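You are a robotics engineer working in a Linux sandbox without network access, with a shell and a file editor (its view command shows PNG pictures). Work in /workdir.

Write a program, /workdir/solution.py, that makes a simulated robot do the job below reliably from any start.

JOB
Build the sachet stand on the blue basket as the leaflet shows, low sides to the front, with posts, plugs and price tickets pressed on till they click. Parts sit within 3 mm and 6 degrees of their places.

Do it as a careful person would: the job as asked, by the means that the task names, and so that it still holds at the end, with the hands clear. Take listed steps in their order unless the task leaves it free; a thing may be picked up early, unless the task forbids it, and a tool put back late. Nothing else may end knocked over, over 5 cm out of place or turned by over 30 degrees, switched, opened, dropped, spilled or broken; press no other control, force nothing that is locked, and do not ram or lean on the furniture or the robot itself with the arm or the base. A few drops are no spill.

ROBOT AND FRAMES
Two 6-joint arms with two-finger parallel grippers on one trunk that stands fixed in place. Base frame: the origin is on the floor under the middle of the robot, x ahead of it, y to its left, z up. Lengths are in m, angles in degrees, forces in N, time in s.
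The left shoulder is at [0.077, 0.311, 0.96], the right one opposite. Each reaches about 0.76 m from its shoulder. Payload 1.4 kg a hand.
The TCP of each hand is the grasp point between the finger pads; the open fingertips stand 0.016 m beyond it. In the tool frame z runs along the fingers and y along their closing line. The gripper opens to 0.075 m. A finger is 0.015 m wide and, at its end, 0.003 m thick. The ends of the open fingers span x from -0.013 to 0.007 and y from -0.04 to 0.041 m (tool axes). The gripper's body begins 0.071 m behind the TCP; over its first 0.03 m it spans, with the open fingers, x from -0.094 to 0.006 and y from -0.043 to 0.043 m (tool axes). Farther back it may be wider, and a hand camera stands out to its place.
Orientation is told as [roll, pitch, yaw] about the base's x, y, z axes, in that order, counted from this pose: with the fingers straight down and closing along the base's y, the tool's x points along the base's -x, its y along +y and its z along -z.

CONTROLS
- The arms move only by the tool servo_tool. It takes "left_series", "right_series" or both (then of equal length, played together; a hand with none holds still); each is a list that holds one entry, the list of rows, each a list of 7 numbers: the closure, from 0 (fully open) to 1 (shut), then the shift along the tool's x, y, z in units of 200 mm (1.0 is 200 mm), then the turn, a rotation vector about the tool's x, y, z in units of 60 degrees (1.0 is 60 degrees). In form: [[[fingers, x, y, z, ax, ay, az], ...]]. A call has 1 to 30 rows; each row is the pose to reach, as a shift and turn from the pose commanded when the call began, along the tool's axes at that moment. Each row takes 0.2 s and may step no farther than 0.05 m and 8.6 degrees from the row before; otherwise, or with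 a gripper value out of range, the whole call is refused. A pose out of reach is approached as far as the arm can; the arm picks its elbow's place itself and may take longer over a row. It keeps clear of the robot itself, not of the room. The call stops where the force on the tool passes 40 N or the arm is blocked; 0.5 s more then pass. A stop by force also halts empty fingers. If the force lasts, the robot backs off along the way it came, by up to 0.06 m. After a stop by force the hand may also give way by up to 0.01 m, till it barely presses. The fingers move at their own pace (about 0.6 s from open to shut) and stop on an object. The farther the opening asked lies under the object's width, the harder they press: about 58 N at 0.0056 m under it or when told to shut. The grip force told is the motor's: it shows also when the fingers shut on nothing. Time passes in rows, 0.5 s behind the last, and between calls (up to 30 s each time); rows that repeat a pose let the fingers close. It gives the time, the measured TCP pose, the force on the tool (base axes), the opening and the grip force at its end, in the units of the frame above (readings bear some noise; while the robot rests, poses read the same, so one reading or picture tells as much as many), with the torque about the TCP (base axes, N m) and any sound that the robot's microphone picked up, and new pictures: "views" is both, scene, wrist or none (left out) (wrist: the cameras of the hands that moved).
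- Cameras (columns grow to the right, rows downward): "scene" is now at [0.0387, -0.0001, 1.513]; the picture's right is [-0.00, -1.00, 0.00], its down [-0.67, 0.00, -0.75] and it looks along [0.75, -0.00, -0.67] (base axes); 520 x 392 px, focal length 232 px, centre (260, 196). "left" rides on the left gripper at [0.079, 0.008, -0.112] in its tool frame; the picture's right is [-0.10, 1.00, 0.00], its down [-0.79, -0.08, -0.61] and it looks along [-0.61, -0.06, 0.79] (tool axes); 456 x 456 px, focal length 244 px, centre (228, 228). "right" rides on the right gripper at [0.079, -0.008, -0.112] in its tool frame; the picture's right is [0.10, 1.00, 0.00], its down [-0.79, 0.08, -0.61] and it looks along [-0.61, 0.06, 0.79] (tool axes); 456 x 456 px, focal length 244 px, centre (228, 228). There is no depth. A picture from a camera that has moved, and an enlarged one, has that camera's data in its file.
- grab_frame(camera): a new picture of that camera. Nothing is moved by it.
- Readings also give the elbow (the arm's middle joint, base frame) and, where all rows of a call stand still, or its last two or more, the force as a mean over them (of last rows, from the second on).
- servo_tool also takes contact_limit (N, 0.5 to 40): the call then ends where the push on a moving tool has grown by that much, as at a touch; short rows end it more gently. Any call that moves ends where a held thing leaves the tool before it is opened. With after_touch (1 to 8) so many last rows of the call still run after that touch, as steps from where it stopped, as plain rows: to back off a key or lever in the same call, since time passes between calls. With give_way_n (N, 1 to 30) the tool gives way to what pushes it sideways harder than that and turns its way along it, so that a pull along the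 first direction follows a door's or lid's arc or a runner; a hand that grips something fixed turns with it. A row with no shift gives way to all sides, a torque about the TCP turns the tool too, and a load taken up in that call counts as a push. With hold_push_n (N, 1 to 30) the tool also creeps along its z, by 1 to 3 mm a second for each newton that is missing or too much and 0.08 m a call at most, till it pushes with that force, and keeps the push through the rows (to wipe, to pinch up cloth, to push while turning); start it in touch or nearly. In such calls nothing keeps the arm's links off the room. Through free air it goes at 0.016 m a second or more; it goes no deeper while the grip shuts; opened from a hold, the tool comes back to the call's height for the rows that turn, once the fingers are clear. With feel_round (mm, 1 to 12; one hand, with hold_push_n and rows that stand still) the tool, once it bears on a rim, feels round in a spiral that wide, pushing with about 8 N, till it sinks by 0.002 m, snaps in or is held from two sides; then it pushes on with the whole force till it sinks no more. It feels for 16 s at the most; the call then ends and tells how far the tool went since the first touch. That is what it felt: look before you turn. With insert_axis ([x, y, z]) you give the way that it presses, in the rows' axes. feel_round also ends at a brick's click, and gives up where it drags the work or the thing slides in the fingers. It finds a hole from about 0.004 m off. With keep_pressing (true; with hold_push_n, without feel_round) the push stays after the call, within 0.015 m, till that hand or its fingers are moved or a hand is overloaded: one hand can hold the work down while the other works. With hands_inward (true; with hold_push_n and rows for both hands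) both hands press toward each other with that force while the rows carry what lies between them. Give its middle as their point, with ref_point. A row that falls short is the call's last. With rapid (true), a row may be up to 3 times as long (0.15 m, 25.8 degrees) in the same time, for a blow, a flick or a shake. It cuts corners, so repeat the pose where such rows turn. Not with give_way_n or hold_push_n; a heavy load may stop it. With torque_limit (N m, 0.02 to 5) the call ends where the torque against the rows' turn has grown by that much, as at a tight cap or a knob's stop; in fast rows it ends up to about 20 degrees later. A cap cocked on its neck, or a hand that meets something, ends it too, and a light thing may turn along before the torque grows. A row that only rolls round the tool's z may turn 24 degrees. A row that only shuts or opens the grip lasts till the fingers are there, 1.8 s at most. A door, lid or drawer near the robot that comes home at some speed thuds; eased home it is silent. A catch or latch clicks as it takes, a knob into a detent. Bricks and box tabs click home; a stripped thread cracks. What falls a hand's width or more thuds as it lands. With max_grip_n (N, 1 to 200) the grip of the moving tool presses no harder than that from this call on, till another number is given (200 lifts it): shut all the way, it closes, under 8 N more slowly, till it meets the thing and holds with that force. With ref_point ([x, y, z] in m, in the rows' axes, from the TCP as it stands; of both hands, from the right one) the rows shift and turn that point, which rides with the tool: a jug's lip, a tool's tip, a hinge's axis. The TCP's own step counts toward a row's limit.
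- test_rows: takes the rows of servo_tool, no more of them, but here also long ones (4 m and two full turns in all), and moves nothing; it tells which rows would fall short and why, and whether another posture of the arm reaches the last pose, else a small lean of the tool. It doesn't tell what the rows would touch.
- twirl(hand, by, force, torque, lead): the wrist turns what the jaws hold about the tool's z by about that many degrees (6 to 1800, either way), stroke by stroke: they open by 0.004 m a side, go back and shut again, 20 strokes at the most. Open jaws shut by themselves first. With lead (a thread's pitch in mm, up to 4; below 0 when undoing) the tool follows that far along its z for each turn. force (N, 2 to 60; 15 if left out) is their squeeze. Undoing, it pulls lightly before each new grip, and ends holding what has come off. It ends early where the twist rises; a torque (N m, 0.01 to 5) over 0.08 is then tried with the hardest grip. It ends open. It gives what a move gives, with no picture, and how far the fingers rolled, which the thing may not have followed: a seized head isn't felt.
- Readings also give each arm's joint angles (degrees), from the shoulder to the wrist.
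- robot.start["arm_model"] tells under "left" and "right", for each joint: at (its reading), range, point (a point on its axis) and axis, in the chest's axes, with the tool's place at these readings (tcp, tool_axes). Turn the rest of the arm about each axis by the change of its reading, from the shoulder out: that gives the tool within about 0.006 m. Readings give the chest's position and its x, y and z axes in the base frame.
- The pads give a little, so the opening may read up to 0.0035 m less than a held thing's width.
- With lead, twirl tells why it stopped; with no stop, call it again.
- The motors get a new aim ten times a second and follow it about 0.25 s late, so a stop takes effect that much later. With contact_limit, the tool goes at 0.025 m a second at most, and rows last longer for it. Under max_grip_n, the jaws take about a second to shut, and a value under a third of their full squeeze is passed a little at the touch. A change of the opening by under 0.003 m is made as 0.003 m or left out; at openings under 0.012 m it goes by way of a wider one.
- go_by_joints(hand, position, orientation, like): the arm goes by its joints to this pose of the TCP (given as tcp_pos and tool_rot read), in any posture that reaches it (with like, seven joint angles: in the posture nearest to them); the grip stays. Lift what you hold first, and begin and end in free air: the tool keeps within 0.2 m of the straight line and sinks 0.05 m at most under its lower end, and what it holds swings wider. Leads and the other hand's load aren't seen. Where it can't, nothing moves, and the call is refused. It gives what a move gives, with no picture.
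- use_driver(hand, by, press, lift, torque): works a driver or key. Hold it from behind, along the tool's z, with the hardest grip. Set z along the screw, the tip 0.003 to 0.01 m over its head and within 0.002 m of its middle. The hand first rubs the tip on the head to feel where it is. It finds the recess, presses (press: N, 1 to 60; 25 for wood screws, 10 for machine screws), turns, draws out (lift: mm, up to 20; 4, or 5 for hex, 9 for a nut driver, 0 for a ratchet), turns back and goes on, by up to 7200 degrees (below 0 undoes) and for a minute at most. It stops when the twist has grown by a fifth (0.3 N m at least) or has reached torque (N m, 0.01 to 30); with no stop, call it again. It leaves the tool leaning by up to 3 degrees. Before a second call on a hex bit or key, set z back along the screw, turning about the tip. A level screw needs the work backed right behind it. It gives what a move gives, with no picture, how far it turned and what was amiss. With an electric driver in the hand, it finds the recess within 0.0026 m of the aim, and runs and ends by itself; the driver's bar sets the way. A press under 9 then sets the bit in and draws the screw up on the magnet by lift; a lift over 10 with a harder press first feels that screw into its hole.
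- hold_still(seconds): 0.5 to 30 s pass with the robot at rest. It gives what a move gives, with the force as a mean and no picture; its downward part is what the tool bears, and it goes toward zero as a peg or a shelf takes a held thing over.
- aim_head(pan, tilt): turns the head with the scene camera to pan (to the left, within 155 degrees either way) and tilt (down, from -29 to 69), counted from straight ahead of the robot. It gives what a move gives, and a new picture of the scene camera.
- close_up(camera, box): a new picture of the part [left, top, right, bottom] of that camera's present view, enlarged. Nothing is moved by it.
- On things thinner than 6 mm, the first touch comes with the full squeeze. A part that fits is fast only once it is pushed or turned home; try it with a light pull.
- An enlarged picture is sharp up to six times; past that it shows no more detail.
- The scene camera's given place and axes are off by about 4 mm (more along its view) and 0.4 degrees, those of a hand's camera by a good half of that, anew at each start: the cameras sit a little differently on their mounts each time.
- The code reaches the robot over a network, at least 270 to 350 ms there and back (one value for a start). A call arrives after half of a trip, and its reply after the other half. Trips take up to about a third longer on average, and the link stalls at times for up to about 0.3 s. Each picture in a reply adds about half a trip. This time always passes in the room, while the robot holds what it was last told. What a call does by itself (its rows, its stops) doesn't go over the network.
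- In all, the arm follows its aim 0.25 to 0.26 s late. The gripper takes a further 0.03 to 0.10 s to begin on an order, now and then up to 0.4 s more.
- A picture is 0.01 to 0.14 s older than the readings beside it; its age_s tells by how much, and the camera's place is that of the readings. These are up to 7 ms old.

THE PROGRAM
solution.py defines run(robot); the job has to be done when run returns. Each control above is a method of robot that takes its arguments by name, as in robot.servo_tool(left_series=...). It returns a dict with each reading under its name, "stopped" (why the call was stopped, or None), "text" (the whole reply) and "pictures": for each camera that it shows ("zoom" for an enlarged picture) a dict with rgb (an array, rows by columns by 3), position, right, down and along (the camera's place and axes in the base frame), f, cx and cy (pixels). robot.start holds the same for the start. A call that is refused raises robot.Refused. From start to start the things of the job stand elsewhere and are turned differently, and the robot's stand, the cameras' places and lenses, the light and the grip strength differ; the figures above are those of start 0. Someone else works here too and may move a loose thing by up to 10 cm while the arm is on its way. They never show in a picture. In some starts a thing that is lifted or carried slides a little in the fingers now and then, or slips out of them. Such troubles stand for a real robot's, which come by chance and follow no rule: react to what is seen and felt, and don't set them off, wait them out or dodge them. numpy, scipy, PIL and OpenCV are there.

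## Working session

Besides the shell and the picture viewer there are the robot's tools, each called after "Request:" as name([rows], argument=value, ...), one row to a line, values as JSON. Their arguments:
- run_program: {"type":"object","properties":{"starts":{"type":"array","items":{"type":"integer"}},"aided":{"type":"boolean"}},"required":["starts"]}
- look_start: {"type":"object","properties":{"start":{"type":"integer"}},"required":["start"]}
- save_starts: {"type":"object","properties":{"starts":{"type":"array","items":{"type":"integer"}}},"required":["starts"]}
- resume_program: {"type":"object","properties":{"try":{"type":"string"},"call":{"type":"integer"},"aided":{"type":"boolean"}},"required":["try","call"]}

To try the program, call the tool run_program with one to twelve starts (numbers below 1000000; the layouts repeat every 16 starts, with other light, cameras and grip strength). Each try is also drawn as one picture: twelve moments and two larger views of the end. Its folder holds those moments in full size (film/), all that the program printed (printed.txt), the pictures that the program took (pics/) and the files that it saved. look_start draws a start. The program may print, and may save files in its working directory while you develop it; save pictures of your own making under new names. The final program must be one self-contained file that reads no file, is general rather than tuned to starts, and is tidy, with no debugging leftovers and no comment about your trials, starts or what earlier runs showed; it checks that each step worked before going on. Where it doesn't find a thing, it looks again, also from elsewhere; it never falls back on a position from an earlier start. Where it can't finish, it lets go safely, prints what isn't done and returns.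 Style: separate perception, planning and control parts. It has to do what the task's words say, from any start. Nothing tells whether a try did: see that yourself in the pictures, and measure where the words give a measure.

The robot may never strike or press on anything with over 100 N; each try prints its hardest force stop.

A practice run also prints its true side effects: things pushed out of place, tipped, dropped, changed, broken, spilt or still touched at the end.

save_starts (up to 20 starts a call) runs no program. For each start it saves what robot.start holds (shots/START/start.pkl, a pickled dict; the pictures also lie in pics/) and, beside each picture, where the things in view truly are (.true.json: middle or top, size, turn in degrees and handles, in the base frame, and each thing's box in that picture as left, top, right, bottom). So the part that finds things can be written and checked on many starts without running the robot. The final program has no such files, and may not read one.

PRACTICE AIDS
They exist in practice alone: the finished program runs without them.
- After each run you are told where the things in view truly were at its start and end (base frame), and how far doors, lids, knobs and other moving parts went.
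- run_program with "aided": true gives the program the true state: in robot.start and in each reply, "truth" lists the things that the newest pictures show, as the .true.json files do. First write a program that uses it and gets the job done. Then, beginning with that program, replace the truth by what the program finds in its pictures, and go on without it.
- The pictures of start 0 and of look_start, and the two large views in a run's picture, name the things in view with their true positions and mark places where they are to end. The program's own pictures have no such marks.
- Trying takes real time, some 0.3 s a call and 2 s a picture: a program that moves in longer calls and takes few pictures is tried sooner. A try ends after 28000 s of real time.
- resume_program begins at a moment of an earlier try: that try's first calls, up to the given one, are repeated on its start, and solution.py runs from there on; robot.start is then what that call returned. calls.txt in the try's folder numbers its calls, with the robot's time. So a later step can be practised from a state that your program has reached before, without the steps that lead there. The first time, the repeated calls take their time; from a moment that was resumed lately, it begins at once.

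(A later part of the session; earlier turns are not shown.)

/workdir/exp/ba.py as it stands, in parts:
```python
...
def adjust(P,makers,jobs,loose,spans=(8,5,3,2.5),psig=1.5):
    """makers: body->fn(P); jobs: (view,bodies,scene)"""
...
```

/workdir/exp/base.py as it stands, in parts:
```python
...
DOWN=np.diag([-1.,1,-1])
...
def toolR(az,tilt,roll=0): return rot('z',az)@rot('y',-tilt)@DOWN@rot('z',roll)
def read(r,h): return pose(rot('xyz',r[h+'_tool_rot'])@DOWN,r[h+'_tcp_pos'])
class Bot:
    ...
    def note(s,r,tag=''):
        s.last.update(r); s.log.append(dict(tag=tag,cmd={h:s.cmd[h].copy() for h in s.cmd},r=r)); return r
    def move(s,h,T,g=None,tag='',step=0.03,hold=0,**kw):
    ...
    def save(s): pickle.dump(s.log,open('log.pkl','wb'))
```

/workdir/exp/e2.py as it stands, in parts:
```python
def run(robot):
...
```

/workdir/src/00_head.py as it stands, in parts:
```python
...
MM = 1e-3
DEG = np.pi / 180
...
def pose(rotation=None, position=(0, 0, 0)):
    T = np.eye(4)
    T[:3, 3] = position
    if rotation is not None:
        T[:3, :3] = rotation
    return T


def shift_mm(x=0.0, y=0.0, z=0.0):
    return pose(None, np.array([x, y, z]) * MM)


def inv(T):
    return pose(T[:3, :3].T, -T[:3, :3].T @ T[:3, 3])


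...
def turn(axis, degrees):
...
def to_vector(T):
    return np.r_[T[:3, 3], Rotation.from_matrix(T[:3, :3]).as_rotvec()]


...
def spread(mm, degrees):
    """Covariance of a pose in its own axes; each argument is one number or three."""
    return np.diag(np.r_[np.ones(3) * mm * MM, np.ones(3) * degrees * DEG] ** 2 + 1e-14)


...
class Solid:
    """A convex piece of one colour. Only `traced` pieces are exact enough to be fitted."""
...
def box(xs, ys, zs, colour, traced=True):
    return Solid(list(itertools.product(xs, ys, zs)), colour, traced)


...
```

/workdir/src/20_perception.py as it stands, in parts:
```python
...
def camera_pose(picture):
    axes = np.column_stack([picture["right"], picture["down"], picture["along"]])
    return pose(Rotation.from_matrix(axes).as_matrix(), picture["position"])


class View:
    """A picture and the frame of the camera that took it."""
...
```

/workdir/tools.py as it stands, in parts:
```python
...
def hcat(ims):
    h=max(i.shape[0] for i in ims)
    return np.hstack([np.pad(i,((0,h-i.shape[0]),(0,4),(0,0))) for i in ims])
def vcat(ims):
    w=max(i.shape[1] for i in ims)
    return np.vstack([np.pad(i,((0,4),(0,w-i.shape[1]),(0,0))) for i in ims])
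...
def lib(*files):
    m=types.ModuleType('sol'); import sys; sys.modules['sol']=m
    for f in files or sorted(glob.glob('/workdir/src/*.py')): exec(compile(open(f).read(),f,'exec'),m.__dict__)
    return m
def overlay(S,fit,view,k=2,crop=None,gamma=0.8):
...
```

View /workdir/pics/m.png

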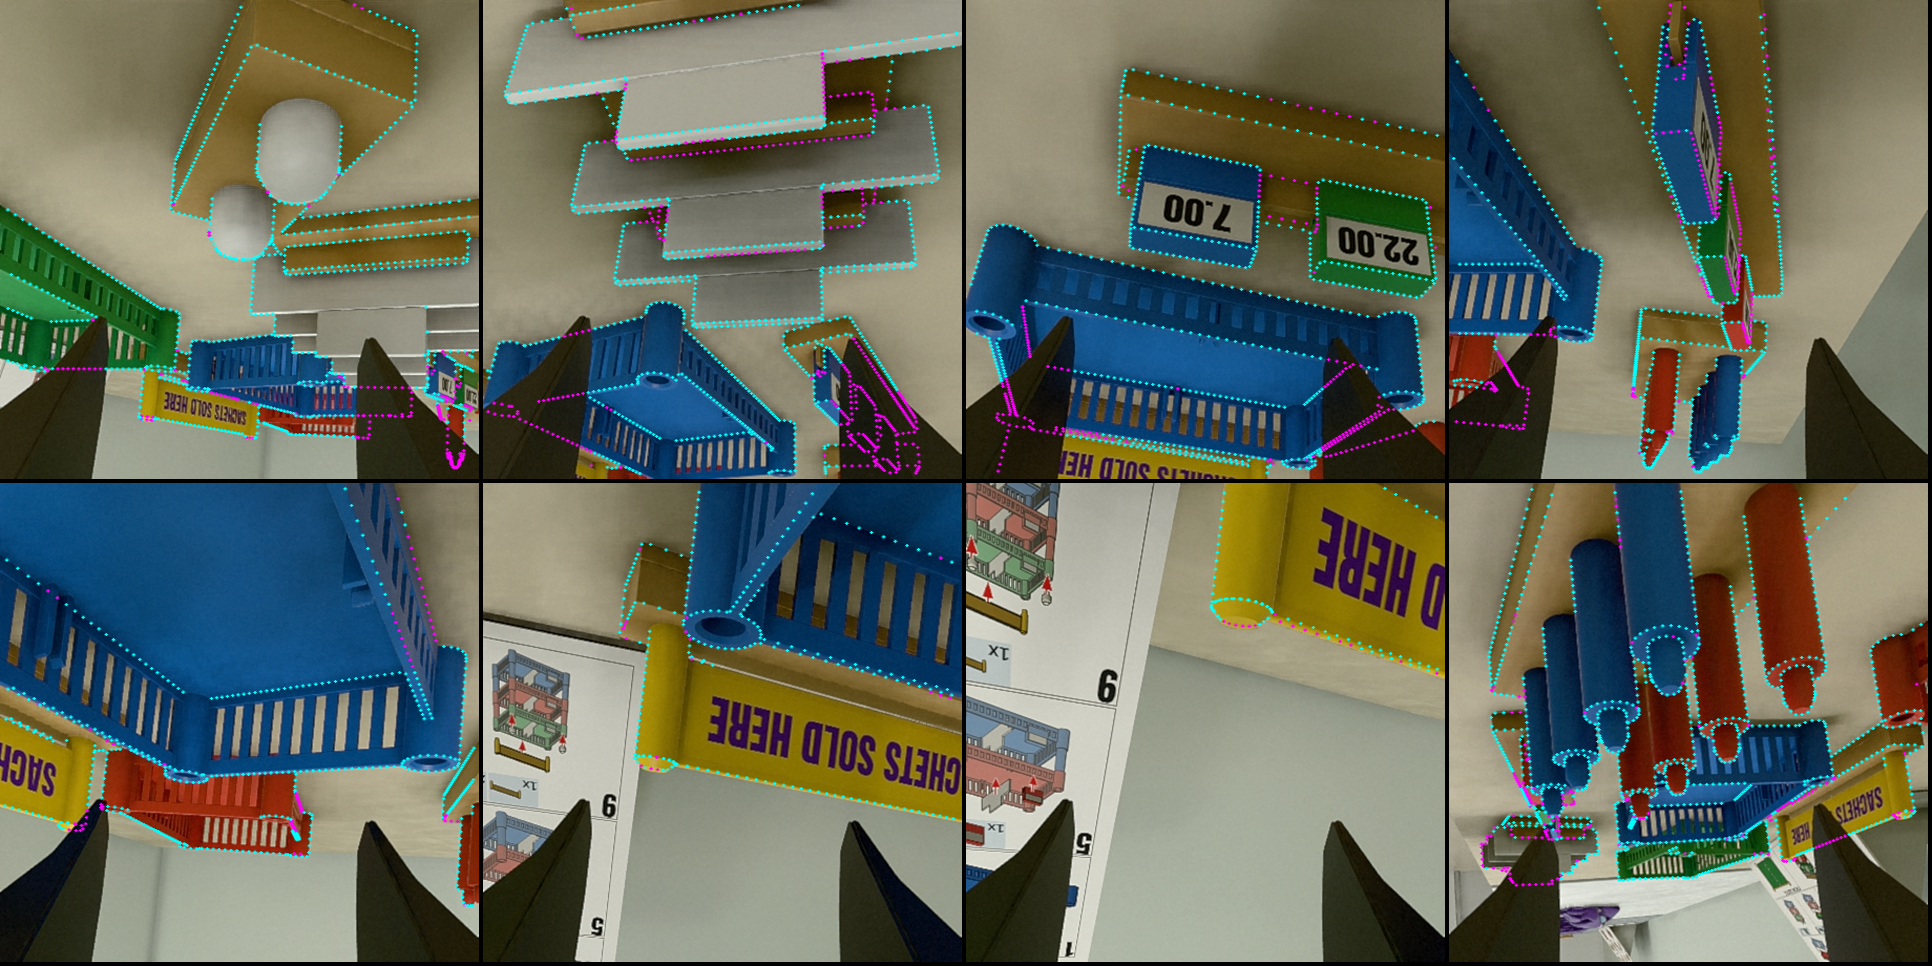

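```bash
cd /workdir; cat > exp/t5.py <<'E'
from ba import *
import base
L=pickle.load(open('runs/005_start11/log.pkl','rb'))
P=dict(xf=7,zt=16,xb0=-2,xb1=-17,xb2=-33,xb3=-60,o0=1.5,o1=4.5,o2=10,o3=17,i0=0,i1=0,i2=0.5,i3=1.5)
def finger(P,s):
    Z=[P['zt'],0,-15,-35]
    ring=lambda k:[(x,s*y,Z[k]) for x in(P['xf'],P[f'xb{k}']) for y in(P[f'i{k}'],P[f'o{k}'])]
    return [S.Solid(ring(k)+ring(k+1),'dark') for k in range(3)]+[box((-95,7),(s*2,s*22),(-58,-35),'dark',False)]
makers={};jobs=[];loose={};mounts=[]
def hand(r,h,T=None):
    H=F(h,local=base.read(r,h)); w=r[h+'_grip_width']*1e3
    fs=[F('f',finger(P,s),S.shift_mm(0,s*w/2,0),H) for s in(-1,1)]
    for f,s in zip(fs,(-1,1)): makers[f]=lambda P,s=s:finger(P,s)
    return H,fs
for i in range(16):
    r=pickle.load(open(f'shots/{i}/start.pkl','rb'))
    for h in('left','right'):
        H,fs=hand(r,h); cam=F('cam',local=S.inv(H.local)@S.camera_pose(r['pictures'][h]),parent=H); loose[cam]=S.spread(2,.25); mounts.append((h,cam,cam.local.copy()))
        jobs.append((S.View(r['pictures'][h],cam,1.),fs,fs))
H=None;show=[]
for i,l in enumerate(L):
    if l['tag']=='fing' and 'zoom' in l['r']['pictures']:
        r=L[i-1]['r']; H2,fs=hand(r,'right')
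        if H is None: H=H2; cam=F('cam',local=S.inv(H.local)@S.camera_pose(r['pictures']['right']),parent=H); loose[cam]=S.spread(2,.25)
        for f in fs: f.parent=H
        jobs.append((S.View(l['r']['pictures']['zoom'],cam,1.),fs,fs)); show.append(jobs[-1][0])
    if l['tag']=='show' and 'zoom' in l['r'].get('pictures',{}):
        H2,fs=hand(L[i-1]['r'],'right'); p=l['r']['pictures']['zoom']; c=F('cam',local=S.camera_pose(p)); v=S.View(p,c,1.)
        S.Fit([v],fs,fs,{H2:S.spread(10,2)}).run(); loose[H2]=S.spread(4,2); jobs.append((v,fs,fs)); show.append(v)
f=adjust(P,makers,jobs,loose,(10,8,6,4,3,2.5),3)
for h in('left','right'):
    E=np.array([S.to_vector(c.local@S.inv(c0)) for hh,c,c0 in mounts if hh==h])*[1e3,1e3,1e3,57.3,57.3,57.3]; print(h,E.mean(0).round(2),E.std(0).round(2))
    print(np.mean([c0 for hh,c,c0 in mounts if hh==h],0).round(5)[:3])
cv2.imwrite('pics/m.png',hcat([overlay(S,f,v,1,None,.6) for v in show[:3:2]]+[vcat([overlay(S,f,v,1.7,(50,310,280,440),.6) for v in show[k:k+2]]) for k in(4,6)]))
E
time ./py exp/t5.py
cat > exp/t6.py <<'E'
from tools import *
import base
from scipy.optimize import least_squares
S=lib('src/00_head.py')
R=[pickle.load(open(f'shots/{i}/start.pkl','rb')) for i in range(16)]+[l['r'] for n in('004','005') for l in pickle.load(open(f'runs/{n}_start11/log.pkl','rb')) if 'left_tcp_pos' in l['r']]
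def fk(q,h,P):
    s=1 if h=='right' else -1
    T=S.pose(S.turn('z',s*q[0]),(P[0],-s*P[1],P[2]))@S.pose(S.turn('y',q[1]),(P[3],0,0))@S.pose(S.turn('y',q[3]),(0,0,P[4]))@S.pose(S.turn('y',q[4]),(P[5],0,P[6]))
    T=T@S.pose(S.turn('x',s*(q[5]-90)),(0,0,P[7]))@S.pose(S.turn('z',s*q[6]),(P[8],0,0))@S.pose(None,(P[9],P[10]*s,P[11]))
    return T
def res(P): return np.concatenate([S.to_vector(S.inv(base.read(r,h))@fk(r[h+'_joint angles'],h,P))*[1e3,1e3,1e3,57.3,57.3,57.3] for r in R for h in('left','right')])
x=least_squares(res,[.06,.3,.96,.02,.264,-.06,.245,.074,0,.044,0,.166]); print(x.x.round(4),x.fun.reshape(-1,6).std(0).round(2))
E
./py exp/t6.py
```

```text
10 3141 0.7739573384272525 0.3442223324195739
8 2957 0.8329387893134934 0.27992012887007184
6 2938 0.827433628318584 0.282830569381862
4 2919 0.8266529633436108 0.27900880106008186
3 2911 0.8206801786327722 0.2786086993302188
2.5 2914 0.820178448867536 0.27797790963898633
xf=7.7 zt=12.3 xb0=-3.3? xb1=-16.6? xb2=-30.7? xb3=-51.2? o0=1.8 o1=3.9 o2=6.8 o3=15.3 i0=-0.8 i1=-0.2 i2=0.7 i3=2.5
left [ 0.21 -0.37  0.5  -0.02  0.03  0.  ] [1.65 1.32 1.7  0.08 0.04 0.06]
[[-9.7420e-02 -7.8713e-01 -6.0905e-01  7.9830e-02]
 [ 9.9524e-01 -7.7180e-02 -5.9450e-02  8.5200e-03]
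 [-2.1000e-04 -6.1194e-01  7.9090e-01 -1.1258e-01]]
right [-0.59 -0.33 -0.41 -0.   -0.01  0.05] [1.84 1.49 1.82 0.08 0.05 0.05]
[[ 9.7520e-02 -7.8685e-01 -6.0939e-01  7.9810e-02]
 [ 9.9523e-01  7.6950e-02  5.9900e-02 -7.5000e-03]
 [-2.4000e-04 -6.1232e-01  7.9061e-01 -1.1135e-01]]
[ 6.000e-02  3.001e-01  9.601e-01  1.970e-02  2.642e-01 -6.000e-02
  2.451e-01  7.400e-02 -2.000e-04  4.420e-02  0.000e+00  1.666e-01] [0.28 0.24 0.17 0.05 0.05 0.04]
real	0m25.232s
user	0m24.346s
sys	0m0.664s
```

View /workdir/pics/m.png

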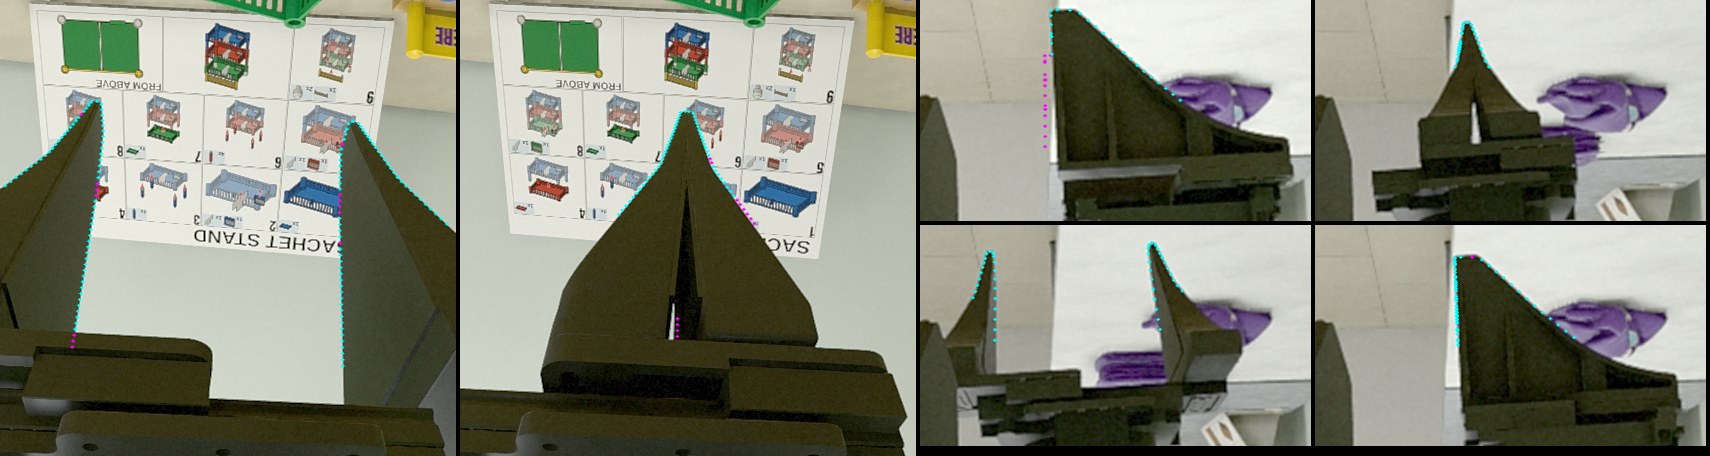

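```bash
cd /workdir; cat > src/15_kinematics.py <<'E'
# ======================================================================================
# The arm. Joints: heading, shoulder, elbow, wrist pitch, wrist yaw, roll (radians).
# ======================================================================================

ARM_BASE = {"left": np.array([0.06, 0.3, 0.96]), "right": np.array([0.06, -0.3, 0.96])}
JOINT_AXES = "zyyyxz"
LINKS = np.array([[20, 0, 0], [0, 0, 264], [-60, 0, 245], [0, 0, 74], [0, 0, 0], [44, 0, 166.6]]) * MM
JOINT_RANGE = np.array([[-140, 140], [-88, 118], [14, 175], [-88, 88], [-88, 88], [-118, 118]]) * DEG


def chain(hand, q):
    """Poses of the six joints and of the tool."""
    poses = [pose(None, ARM_BASE[hand])]
    for axis, angle, link in zip(JOINT_AXES, q, LINKS):
        poses[-1] = poses[-1] @ pose(turn(axis, angle / DEG))
        poses.append(poses[-1] @ pose(None, link))
    return poses


def forward(hand, q):
    return chain(hand, q)[-1]


def jacobian(hand, q):
    """Motion of the tool along and about its own axes per joint."""
    *joints, tool = chain(hand, q)
    local = np.array([inv(tool) @ T for T in joints])
    axes = np.array([T[:3, "xyz".index(axis)] for T, axis in zip(local, JOINT_AXES)])
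    return np.c_[np.cross(local[:, :3, 3], axes), axes].T


def inverse(hand, T):
    """Joint angles for a tool pose, or None out of reach."""
    wrist = T[:3, 3] - T[:3, :3] @ LINKS[5] - ARM_BASE[hand]
    heading = np.arctan2(wrist[1], wrist[0])
    R = turn("z", -heading / DEG) @ T[:3, :3]
    pitch = np.arctan2(R[0, 2], R[2, 2]) % (2 * np.pi)
    out = np.hypot(*wrist[:2]) - LINKS[0, 0] - LINKS[3, 2] * np.sin(pitch)
    up = wrist[2] - LINKS[3, 2] * np.cos(pitch)
    upper, fore = LINKS[1, 2], np.linalg.norm(LINKS[2])
    cosine = (out ** 2 + up ** 2 - upper ** 2 - fore ** 2) / (2 * upper * fore)
    if abs(cosine) > 1:
        return None
    bend = np.arccos(cosine)
    shoulder = np.arctan2(out, up) - np.arctan2(fore * np.sin(bend), upper + fore * cosine)
    elbow = bend - np.arctan2(LINKS[2, 0], LINKS[2, 2])
    return np.array([heading, shoulder, elbow, pitch - shoulder - elbow,
                     -np.arcsin(np.clip(R[1, 2], -1, 1)), np.arctan2(R[1, 0], R[1, 1])])


def joint_room(q):
    """Degrees to the nearest joint limit; a straight elbow counts as one."""
    return -90.0 if q is None else min((q - JOINT_RANGE[:, 0]).min(), (JOINT_RANGE[:, 1] - q).min()) / DEG


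E
cat > exp/t7.py <<'E'
from tools import *
import base
np.set_printoptions(suppress=True,linewidth=200,precision=2)
S=lib('src/00_head.py','src/15_kinematics.py')
L=pickle.load(open('runs/005_start11/log.pkl','rb')); W,C=pickle.load(open('exp/w11.pkl','rb'))
prev={}
for i,l in enumerate(L):
    r=l['r']
    if 'left_tcp_pos' not in r or l['tag'] in('scene','show'): continue
    h='right' if i<66 else 'left'
    qc=S.inverse(h,l['cmd'][h])*57.3; q=S.inverse(h,base.read(r,h))*57.3
    s='%d %s lag %s'%(i,l['tag'],(qc-q))
    if l['tag']=='step': s+=' dq %s'%(q-prev.get(h,q)).round(1)
    if i in C:
        T=C[i]@S.inv(S.camera_pose(r['pictures'][h]) if 0 else S.pose(np.c_[r['pictures'][h]['right'],r['pictures'][h]['down'],r['pictures'][h]['along']],r['pictures'][h]['position']))@base.read(r,h)
        s+=' true-read %s'%(S.inverse(h,T)*57.3-q)
    prev[h]=q
    if l['tag']!='w' and not 48<i<57: print(s)
E
./py exp/t7.py
```

```text
9 fing lag [-0.05 -0.18 -0.16  0.05 -0.05  0.43]
11 fing lag [-0.04 -0.13 -0.24  0.18 -0.04  0.22]
13 fing lag [-0.14 -0.18 -0.23  0.22 -0.15  0.21]
15 fing lag [-0.14 -0.18 -0.23  0.22 -0.11  0.14]
17 plug lag [-0.54  0.96 -0.58  0.78 -0.05 -0.24] true-read [ 0.6   0.71 -1.18  2.37 -0.29 -1.53]
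19 plug lag [-0.25  0.65 -0.32  0.6  -1.01 -0.23] true-read [ 0.73  0.69 -0.7   1.22 -0.18 -1.11]
21 div lag [ 0.36  0.62 -0.92  1.35  0.05  0.97] true-read [ 0.09  0.79 -1.31  2.48 -0.1  -1.87]
23 div lag [-0.31  0.57 -0.6   0.88 -1.21 -0.55] true-read [ 0.21  1.02 -1.78  2.59  0.04 -2.02]
25 tick lag [ 0.31  0.46 -0.81  1.11  0.05  0.57] true-read [-0.38  0.92 -1.65  2.68 -0.06 -2.48]
27 tick lag [-0.26  0.31 -0.58  0.83 -1.1  -0.59] true-read [-0.18  1.14 -1.95  2.86  0.18 -2.48]
29 blue lag [-0.15  0.48 -0.72 -0.08  0.28  0.98] true-read [ 0.16  0.93 -1.67  2.84  0.03 -2.2 ]
31 blue lag [ 0.38  0.68 -0.87  0.94 -0.06  0.64] true-read [-0.31  1.24 -2.14  2.94 -0.12 -2.43]
33 blue lag [-0.21  0.64 -0.64  0.69 -0.98  0.02] true-read [-0.11  1.28 -2.17  2.99  0.05 -2.31]
35 blue lag [-0.17  0.93 -0.73  0.01  0.23  0.98] true-read [ 0.23  1.2  -1.99  2.95  0.19 -2.09]
37 step lag [-0.22  0.89 -0.81  0.43  0.2   0.93] dq [ 0.   0.5 -0.7 -0.  -0.   0. ]
38 step lag [-0.2   0.87 -0.79  0.62  0.23  0.93] dq [-0.1  0.5 -0.9  0.2 -0.1 -0. ]
39 step lag [-0.21  0.76 -0.66  0.8   0.22  0.91] dq [-0.   0.6 -1.   0.2 -0.  -0. ]
40 step lag [-0.25  0.82 -0.65  0.74  0.19  0.89] dq [-0.   0.4 -0.9  0.5 -0.  -0. ]
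41 step lag [-0.21  0.37  0.27  0.26  0.22  0.91] dq [ 0.  -0.  -0.1  0.1  0.   0. ]
42 step lag [-0.1  -0.09  0.77  0.02  0.3   0.99] dq [-0.1  0.   0.3 -0.2 -0.  -0. ]
43 step lag [-0.11 -0.54  0.69 -0.25  0.28  0.97] dq [ 0.1  0.   0.9 -0.1  0.1  0. ]
44 step lag [-0.09 -0.95  0.73 -0.37  0.27  1.02] dq [ 0.  -0.   0.8 -0.3  0.  -0. ]
45 step lag [ 0.07 -0.87  0.54 -0.28  0.34  0.99] dq [ 0.1  0.   0.  -0.   0.1  0.1]
46 step lag [ 0.19 -0.74  0.25 -0.12  0.44  1.06] dq [ 0.1 -0.   0.1 -0.1  0.1  0.1]
47 step lag [ 0.32 -0.65  0.07 -0.03  0.47  1.07] dq [ 0.1  0.  -0.   0.   0.2  0.1]
48 step lag [ 0.37 -0.46 -0.27  0.14  0.25  0.99] dq [ 0.2 -0.1  0.2 -0.1  0.4  0.2]
57 step lag [-0.15 -1.46  0.24  0.34 -0.25  0.59] dq [ 0.  0.  0. -0.  0.  0.]
58 step lag [-0.14 -1.32  0.32  0.11 -0.24  0.6 ] dq [-0.   0.1  0.  -0.1 -0.  -0. ]
59 step lag [-0.14 -1.16  0.56 -0.29 -0.25  0.59] dq [ 0.   0.  -0.1  0.1  0.   0. ]
60 step lag [-0.15 -0.97  0.68 -0.5  -0.25  0.59] dq [ 0.   0.   0.  -0.1 -0.   0. ]
61 head lag [-0.29  0.37  0.17 -0.2  -0.85  0.34] true-read [ 0.17  1.59 -2.74  3.53  0.36 -1.9 ]
63 green lag [-0.14 -1.39  0.65  0.74  0.18  0.68] true-read [ 0.44  1.27 -1.85  2.85  0.11 -1.85]
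67 post lag [-0.42  0.27  0.15  0.04  0.72 -0.04] true-read [ 0.59 -1.07  1.9  -2.17  0.88  0.48]
69 post lag [ 0.1   0.34 -0.5   0.81  1.6   0.27] true-read [ 0.32 -1.27  2.31 -2.83  0.97  0.1 ]
71 red lag [-0.41  0.59 -0.57  0.52  0.14 -1.2 ]
73 blue lag [-0.31  0.57 -1.13  1.19  1.01 -0.48]
75 blue lag [-0.34 -1.97  0.16  0.76  0.34 -1.08] true-read [ 0.37 -1.    2.67 -2.6   0.56  0.54]
```

```bash
cd /workdir; cat > exp/t8.py <<'E'
from tools import *
import base
np.set_printoptions(suppress=True,linewidth=200,precision=2)
S=lib('src/00_head.py','src/15_kinematics.py')
L=pickle.load(open('runs/005_start11/log.pkl','rb'))
for rng in(range(8,66),range(35,61)):
    X=[];Y=[]
    for i in rng:
        l=L[i];r=l['r']
        if 'left_tcp_pos' not in r: continue
        h='right';T=base.read(r,h)
        qc=S.inverse(h,l['cmd'][h]); q=S.inverse(h,T)
        w=np.r_[T[:3,:3].T@r[h+'_force'],T[:3,:3].T@r[h+'_wrist_torque']]
        X.append(qc-q);Y.append(-S.jacobian(h,q).T@w)
    X=np.array(X);Y=np.array(Y)
    for j in range(6):
        c=np.polyfit(X[:,j],Y[:,j],1); print(j,c,'res %.3f'%np.std(Y[:,j]-np.polyval(c,X[:,j])),'range %.2f %.2f'%(Y[:,j].min(),Y[:,j].max()))
print([k for k in L[35]['r']])
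E
./py exp/t8.py
```

```text
0 [66.1  -0.03] res 0.393 range -1.01 0.81
1 [-2.99 -0.12] res 0.375 range -0.77 0.60
2 [94.25  0.07] res 0.769 range -2.24 1.72
3 [-43.72   0.22] res 0.698 range -1.43 1.25
4 [-6.82  0.04] res 0.142 range -0.22 0.33
5 [ 7.06 -0.07] res 0.070 range -0.22 0.14
0 [67.23 -0.05] res 0.410 range -1.01 0.81
1 [ 2.64 -0.11] res 0.335 range -0.73 0.42
2 [93.11 -0.06] res 0.531 range -2.24 1.32
3 [-52.96   0.26] res 0.556 range -1.43 0.86
4 [6.   0.04] res 0.128 range -0.22 0.31
5 [ 3.82 -0.04] res 0.049 range -0.07 0.11
['stopped', 'text', 'time', 'left_tcp_pos', 'left_tool_rot', 'left_force', 'left_mean force', 'left_wrist_torque', 'left_grip_width', 'left_grasp_force', 'left_joint angles', 'left_elbow', 'right_tcp_pos', 'right_tool_rot', 'right_force', 'right_mean force', 'right_wrist_torque', 'right_grip_width', 'right_grasp_force', 'right_joint angles', 'right_elbow', "right joints allow a turn about the tool's z of", 'chest position', 'chest axes', 'head pan, tilt', 'pictures']
```

```bash
cd /workdir; cat > exp/e3.py <<'E'
def run(robot):
    b=Bot(robot); h='right'
    def gbj(T):
        e=Rot.from_matrix(T[:3,:3]@DOWN).as_euler('xyz',degrees=True)
        r=robot.go_by_joints(hand=h,position=list(T[:3,3]),orientation=list(e)); b.cmd[h]=T.copy(); b.note(r,'gbj'); print(r['text'][-300:])
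    def up(d): return pose(None,(0,0,d))@b.cmd[h]
    try:
        T0=pose(toolR(0,40),(0.55,-0.53,0.775))
        gbj(pose(toolR(0,40),(0.5,-0.53,0.95)))
        b.move(h,T0,g=1,tag='hover',views='wrist',hold=2)
        for k in range(12): b.move(h,up(-0.007),tag='press',hold=4,**(dict(views='wrist') if k%3==2 else {}))
        b.move(h,T0,tag='up',hold=3)
        b.move(h,up(0.03),tag='up'); b.move(h,T0,tag='hover',hold=3)
        r=b.move(h,up(-0.06),tag='contact',step=0.003,contact_limit=4); print(r['text'])
        b.move(h,up(0),tag='still',hold=3)
        b.move(h,up(0.03),tag='up30',hold=3)
        gbj(pose(None,(0,0,0.04))@T0); b.move(h,pose(None,(0,0,-0.02))@T0,tag='hover',hold=3)
        ax=list(T0[:3,:3].T@[0,0,-1.])
        try:
            r=b.move(h,up(0),tag='push',hold=14,hold_push_n=20,insert_axis=ax); print(r['text'])
        except robot.Refused as e: print('REFUSED',e)
        b.move(h,up(0),tag='still',hold=3)
        b.move(h,up(0.03),tag='up30',hold=3)
        gbj(pose(None,(0,0,0.04))@T0); b.move(h,pose(None,(0,0,-0.02))@T0,tag='hover',hold=3)
        r=b.move(h,up(0),tag='feel',hold=14,hold_push_n=20,insert_axis=ax,feel_round=3); print(r['text'])
        b.move(h,up(0),tag='still',hold=3)
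        b.move(h,up(0.03),tag='up30',hold=3)
        gbj(pose(toolR(20,40),(0.56,-0.21,0.90)))
        b.move(h,pose(toolR(20,40),(0.60,-0.19,0.785)),tag='side',step=0.01)
        b.move(h,pose(toolR(20,40),(0.60,-0.15,0.785)),tag='shove',step=0.004,hold=3,views='wrist')
        b.move(h,up(0.1),tag='up')
        b.move(h,pose(toolR(0,20),(0.40,-0.05,0.88)),tag='up')
        b.move(h,pose(toolR(0,20),(0.425,-0.05,0.755)),tag='side',step=0.01,views='wrist')
        b.note(robot.close_up(camera='scene',box=[200,100,330,198]))
        b.move(h,pose(toolR(0,20),(0.455,-0.05,0.755)),tag='shove',step=0.004,hold=3,views='wrist')
        b.move(h,pose(toolR(0,20),(0.425,-0.05,0.755)),tag='side',step=0.01)
        b.move(h,up(0.1),tag='up')
        print(' '*2500)
    finally: b.save()
E
cat exp/base.py exp/e3.py > solution.py
cat > exp/t9.py <<'E'
from tools import *
import base,sys
np.set_printoptions(suppress=True,linewidth=200,precision=1)
S=lib('src/00_head.py','src/15_kinematics.py')
L=pickle.load(open(sys.argv[1]+'/log.pkl','rb'))
f=lambda a,n=1:' '.join('%.*f'%(n,x) for x in a)
for l in L:
    r=l['r']
    if 'left_tcp_pos' not in r: continue
    h='right';T=base.read(r,h)
    qc=S.inverse(h,l['cmd'][h]); q=S.inverse(h,T)
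    F=r.get(h+'_mean force',r[h+'_force'])
    if isinstance(F,str): F=eval(F[:F.index(']')+1])
    w=np.r_[T[:3,:3].T@F,T[:3,:3].T@r[h+'_wrist_torque']]
    print(l['tag'],r['time'],'p',f(T[:3,3]*1e3),'|rot',f(r[h+'_tool_rot']),'|lag',f((qc-q)*57.3),'|F',f(F),'|tau',f(-S.jacobian(h,q).T@w),r['stopped'] or '')
E
```

```text
(no output)
```

Request:
run_program(starts=[11], aided=true)

```text
start 11: the program ran to its end; ended at 96 s after 40 calls; force stops 1, the hardest at 40 N; side effects: none; picture: runs/006_start11/film.png
truly, at the start (base frame, m): blue basket middle [0.609, -0.071, 0.762], turned -87.0 degrees; basket divider middle [0.476, -0.232, 0.774], turned -104.0 degrees; red basket middle [0.736, 0.209, 0.762], turned -104.0 degrees; basket divider middle [0.466, -0.27, 0.774], turned -104.0 degrees; green basket middle [0.678, -0.356, 0.762], turned -104.0 degrees; basket divider middle [0.457, -0.309, 0.774], turned -104.0 degrees; header sign middle [0.736, -0.07, 0.781], turned -91.0 degrees; blue price ticket middle [0.474, -0.104, 0.769], turned -83.0 degrees; blue post middle [0.488, 0.234, 0.788], turned -102.0 degrees; blue post middle [0.48, 0.195, 0.788], turned -102.0 degrees; blue post middle [0.472, 0.156, 0.788], turned -102.0 degrees; blue post middle [0.464, 0.117, 0.788], turned -102.0 degrees; red price ticket middle [0.459, 0.011, 0.769], turned -83.0 degrees; red post middle [0.531, 0.225, 0.788], turned -102.0 degrees; red post middle [0.523, 0.186, 0.788], turned -102.0 degrees; red post middle [0.515, 0.147, 0.788], turned -102.0 degrees
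truly, at the end (base frame, m): blue basket middle [0.61, -0.054, 0.762], turned -87.0 degrees; basket divider middle [0.476, -0.232, 0.774], turned -104.0 degrees; red basket middle [0.736, 0.209, 0.762], turned -104.0 degrees; basket divider middle [0.466, -0.27, 0.774], turned -104.0 degrees; green basket middle [0.708, -0.308, 0.762], turned -114.0 degrees; basket divider middle [0.457, -0.309, 0.774], turned -104.0 degrees; header sign middle [0.736, -0.07, 0.781], turned -91.0 degrees; blue price ticket middle [0.487, -0.105, 0.769], turned -90.0 degrees; blue post middle [0.488, 0.234, 0.788], turned -102.0 degrees; blue post middle [0.48, 0.195, 0.788], turned -102.0 degrees; blue post middle [0.472, 0.156, 0.788], turned -102.0 degrees; blue post middle [0.464, 0.117, 0.788], turned -102.0 degrees; red price ticket middle [0.487, 0.011, 0.769], turned -90.0 degrees; red post middle [0.531, 0.225, 0.788], turned -102.0 degrees; red post middle [0.523, 0.186, 0.788], turned -102.0 degrees; red post middle [0.515, 0.147, 0.788], turned -102.0 degrees
```

```bash
cd /workdir; ./py exp/t9.py runs/006_start11; grep -v -E "^(left|right|chest|head|time)|err mm" runs/006_start11/printed.txt | cut -c 1-400
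```

```text
gbj 1.2 p 495.4 -532.3 952.5 |rot -0.6 -39.6 0.1 |lag 0.3 0.6 -0.2 -0.7 -0.5 0.4 |F -1.1 0.2 -0.6 |tau 0.2 -0.4 -0.6 -0.4 -0.2 -0.0 
hover 3.9 p 546.3 -528.9 777.7 |rot 0.3 -39.7 0.1 |lag 0.2 0.8 -0.7 -0.6 0.3 0.3 |F -6.6 2.6 1.4 |tau 0.2 -0.6 -2.1 -1.4 0.1 -0.1 
press 6.0 p 547.5 -529.3 771.7 |rot 0.3 -39.9 0.1 |lag 0.2 0.8 -0.5 -0.6 0.4 0.3 |F -3.2 1.3 1.8 |tau 0.0 0.2 -0.7 -0.6 0.1 -0.0 
press 7.8 p 548.7 -530.0 766.3 |rot 0.1 -40.2 0.2 |lag 0.2 0.9 -0.4 -0.4 0.4 0.3 |F -3.3 1.2 2.2 |tau 0.1 0.4 -0.6 -0.5 0.1 -0.0 
press 9.7 p 548.5 -530.3 762.7 |rot 0.1 -40.1 0.1 |lag 0.2 1.4 -0.3 -1.0 0.3 0.2 |F -4.4 1.0 4.5 |tau 0.5 1.3 -0.3 -0.6 0.1 -0.1 
press 11.6 p 548.4 -530.2 762.3 |rot 0.1 -40.1 0.1 |lag 0.2 2.3 -0.3 -2.0 0.3 0.2 |F -9.3 3.5 7.6 |tau 0.3 2.0 -1.2 -1.3 0.3 -0.1 
press 13.6 p 548.4 -530.2 761.6 |rot 0.1 -40.1 0.1 |lag 0.2 3.2 -0.4 -2.8 0.3 0.2 |F -11.3 4.2 10.3 |tau 0.4 3.0 -1.1 -1.4 0.3 -0.1 
press 15.5 p 548.4 -530.3 761.1 |rot 0.2 -40.1 -0.1 |lag 0.2 4.1 -0.4 -3.7 0.3 0.1 |F -11.5 4.0 13.2 |tau 0.6 4.4 -0.3 -1.2 0.3 -0.1 
press 17.5 p 548.4 -530.5 760.5 |rot 0.6 -40.0 -0.6 |lag 0.2 4.9 -0.2 -4.8 0.3 -0.2 |F -15.8 5.8 16.8 |tau 0.7 5.3 -0.9 -1.8 0.4 -0.2 
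press 19.3 p 548.5 -530.6 760.1 |rot 1.1 -40.2 -0.9 |lag 0.4 5.8 -0.3 -5.6 0.8 -0.3 |F -16.5 5.8 19.7 |tau 0.9 6.6 -0.2 -1.7 0.5 -0.2 
press 21.2 p 548.5 -531.1 759.0 |rot 2.1 -40.0 -1.8 |lag 0.6 6.5 0.2 -7.2 1.2 -0.7 |F -20.0 7.1 23.8 |tau 1.1 8.0 -0.4 -2.2 0.6 -0.3 
press 23.1 p 548.7 -531.5 758.6 |rot 2.7 -39.8 -2.3 |lag 0.7 7.2 0.6 -8.7 1.5 -0.9 |F -21.8 8.0 27.0 |tau 1.1 9.2 -0.1 -2.3 0.7 -0.4 
press 24.7 p 547.0 -530.1 762.9 |rot 5.1 -39.6 -3.7 |lag 1.2 8.7 1.0 -11.4 3.1 -1.4 |F -23.8 8.3 30.1 |tau 1.5 10.5 0.3 -2.5 0.9 -0.5 stopped in row 4 (right hand): the force on the tool passed its limit at 40 N (the readings are from after the stop); the commanded pose is now the measured one
press 26.5 p 548.7 -531.1 762.7 |rot 4.7 -40.1 -3.5 |lag 1.2 9.7 0.6 -11.4 3.0 -1.4 |F -1.6 -0.5 5.8 |tau 0.6 2.9 1.5 0.4 0.1 0.0 
up 28.8 p 547.6 -532.4 825.6 |rot 4.9 -39.7 -3.7 |lag 1.4 4.5 4.9 -11.0 3.1 -1.3 |F -0.1 0.2 -2.2 |tau -0.1 -1.1 -0.7 -0.2 0.0 -0.0 
up 30.0 p 547.3 -532.1 851.6 |rot 5.2 -39.1 -3.8 |lag 1.3 2.9 6.9 -12.1 3.1 -1.2 |F 0.0 0.6 -3.4 |tau -0.3 -1.8 -1.2 -0.4 -0.0 -0.0 
hover 31.8 p 551.4 -535.1 845.2 |rot 3.9 -41.0 -3.0 |lag 1.4 6.3 5.9 -12.3 3.0 -1.1 |F 0.5 -0.2 2.1 |tau 0.0 1.1 0.8 0.3 0.1 -0.1 
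contact 34.1 p 551.3 -534.1 826.9 |rot 4.1 -40.9 -3.0 |lag 1.3 12.9 4.5 -17.7 3.2 -1.1 |F 1.0 0.6 -0.5 |tau -0.5 -0.2 0.0 0.1 0.1 -0.0 stopped in row 7 (right hand): the force on the tool changed by as much as was asked; the commanded pose now lies on the row's line, as far along as the tool got
still 35.7 p 551.3 -534.1 826.9 |rot 4.1 -40.9 -3.0 |lag 1.3 12.9 4.5 -17.7 3.2 -1.1 |F -0.1 0.1 -0.2 |tau -0.1 -0.1 -0.1 -0.0 0.0 0.0 
up30 37.5 p 548.0 -532.6 843.0 |rot 4.9 -39.7 -3.6 |lag 1.4 10.0 7.0 -18.5 3.1 -1.2 |F 0.0 0.7 -3.3 |tau -0.4 -1.8 -1.2 -0.4 0.0 -0.0 
gbj 38.6 p 553.2 -535.5 829.1 |rot -0.2 -41.7 -0.1 |lag 0.6 1.2 0.5 -0.1 0.8 -0.1 |F 2.3 -1.7 1.9 |tau 0.3 1.3 1.5 0.7 0.0 0.0 
hover 40.6 p 552.7 -532.3 765.2 |rot 0.2 -41.1 -0.1 |lag 0.3 1.0 0.2 -0.3 0.7 -0.1 |F 0.3 -0.7 2.2 |tau 0.3 1.2 0.9 0.3 0.0 -0.0 
push 44.4 p 552.0 -532.7 759.5 |rot 0.7 -41.2 -0.4 |lag 0.5 0.3 0.1 0.5 1.2 -0.2 |F -13.4 4.8 17.1 |tau 0.7 5.9 0.1 -1.3 0.4 -0.2 
still 46.0 p 552.0 -532.7 759.5 |rot 0.7 -41.2 -0.4 |lag 0.5 0.3 0.1 0.5 1.2 -0.2 |F -16.7 5.9 22.0 |tau 1.0 7.8 0.4 -1.5 0.5 -0.3 
up30 47.9 p 552.3 -532.9 761.8 |rot 0.9 -41.3 -0.5 |lag 0.6 -3.3 -0.5 4.7 1.4 -0.2 |F -4.1 0.9 9.5 |tau 0.6 4.0 1.4 0.0 0.1 -0.1 
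gbj 49.1 p 542.7 -526.4 800.2 |rot 2.3 -38.8 -1.5 |lag 0.4 -1.1 -1.1 0.4 1.0 -0.3 |F 1.7 -2.3 -4.1 |tau 0.7 -1.6 -0.4 0.2 -0.3 0.1 
hover 51.1 p 553.2 -533.3 764.0 |rot 0.2 -40.9 -0.3 |lag 0.3 0.7 0.7 -0.5 0.5 -0.2 |F 0.3 -0.9 1.9 |tau 0.4 1.1 0.8 0.3 -0.0 -0.0 
feel 69.2 p 552.8 -533.4 761.4 |rot -1.1 -43.6 -0.2 |lag 0.4 1.5 -3.6 6.0 0.5 -1.1 |F -7.0 1.4 11.2 |tau 0.8 4.4 1.0 -0.2 0.3 -0.1 
still 70.8 p 552.8 -533.3 761.3 |rot -1.0 -43.6 -0.2 |lag 0.4 1.5 -3.6 5.9 0.6 -1.1 |F -4.2 -1.3 11.1 |tau 1.5 5.1 2.3 0.6 0.0 0.1 
up30 72.7 p 552.3 -531.4 763.7 |rot -1.0 -43.2 0.2 |lag 0.2 -1.9 -4.1 9.4 0.6 -0.8 |F 4.2 -3.3 -1.8 |tau 0.7 0.2 1.4 0.9 -0.3 0.1 
gbj 74.1 p 564.4 -204.9 899.8 |rot -0.2 -40.9 20.7 |lag -0.5 -0.5 0.3 1.1 0.1 0.1 |F 5.1 1.8 0.9 |tau -0.5 0.8 1.9 1.3 0.2 0.0 
side 77.6 p 596.5 -192.2 788.3 |rot 0.4 -39.9 20.1 |lag 0.3 1.0 -1.0 -0.2 0.7 0.4 |F -9.0 -1.7 2.1 |tau -0.1 -0.5 -2.5 -1.7 0.2 -0.0 
shove 81.0 p 603.2 -155.9 793.2 |rot -0.6 -41.3 20.1 |lag 0.6 1.3 -1.1 1.1 -0.0 0.5 |F -6.4 -2.9 1.6 |tau 0.6 -0.2 -1.7 -1.2 -0.2 0.1 
up 82.8 p 598.4 -152.5 872.7 |rot -0.3 -38.8 20.1 |lag 0.1 -1.1 -0.4 0.3 -0.2 0.2 |F -6.0 -2.2 -2.0 |tau 0.2 -1.5 -2.4 -1.4 -0.0 0.1 
up 85.2 p 401.3 -49.2 873.9 |rot 0.1 -19.3 0.5 |lag 0.2 -1.1 0.3 0.4 0.7 0.6 |F 2.8 2.1 -0.3 |tau -0.1 0.2 1.1 0.9 0.1 -0.0 
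side 88.7 p 423.8 -46.8 760.6 |rot 0.4 -20.1 0.0 |lag -0.3 0.8 0.1 -0.6 0.2 -0.3 |F -3.7 -2.0 1.8 |tau -0.2 -0.1 -1.3 -1.0 0.1 0.0 
shove 92.3 p 454.0 -47.1 760.1 |rot 0.5 -20.3 0.0 |lag -0.3 0.8 -0.3 -0.0 0.2 -0.2 |F -5.5 -2.9 1.4 |tau -0.2 -0.5 -1.9 -1.4 0.1 0.1 
side 94.1 p 443.9 -44.9 760.0 |rot 1.8 -23.0 -1.0 |lag 0.7 -0.4 1.4 2.5 -0.3 0.5 |F 6.1 2.2 -0.9 |tau 0.7 0.8 2.1 1.4 -0.2 -0.0 
up 95.7 p 424.6 -54.3 844.6 |rot -1.0 -19.4 0.4 |lag 0.3 -1.0 -0.7 0.8 -0.3 0.4 |F -0.1 -1.3 -3.2 |tau 0.4 -1.3 -1.0 -0.2 -0.2 0.1 
ue: [-0.03, 0.12, -0.04]
stops so far: 1, the hardest at 40 N
stopped in row 7 (right hand): the force on the tool changed by as much as was asked; the commanded pose now lies on the row's line, as far along as the tool got
th: 0.0
stops so far: 1, the hardest at 40 N
stops so far: 1, the hardest at 40 N
dth: 0.0
stops so far: 1, the hardest at 40 N
the right tool went since the first touch: [0.0003, -0.0001, -0.0003]
stops so far: 1, the hardest at 40 N
th: 0.0
stops so far: 1, the hardest at 40 N
                                                                                                                                                                                                                                                                                                                                                                                                                
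```

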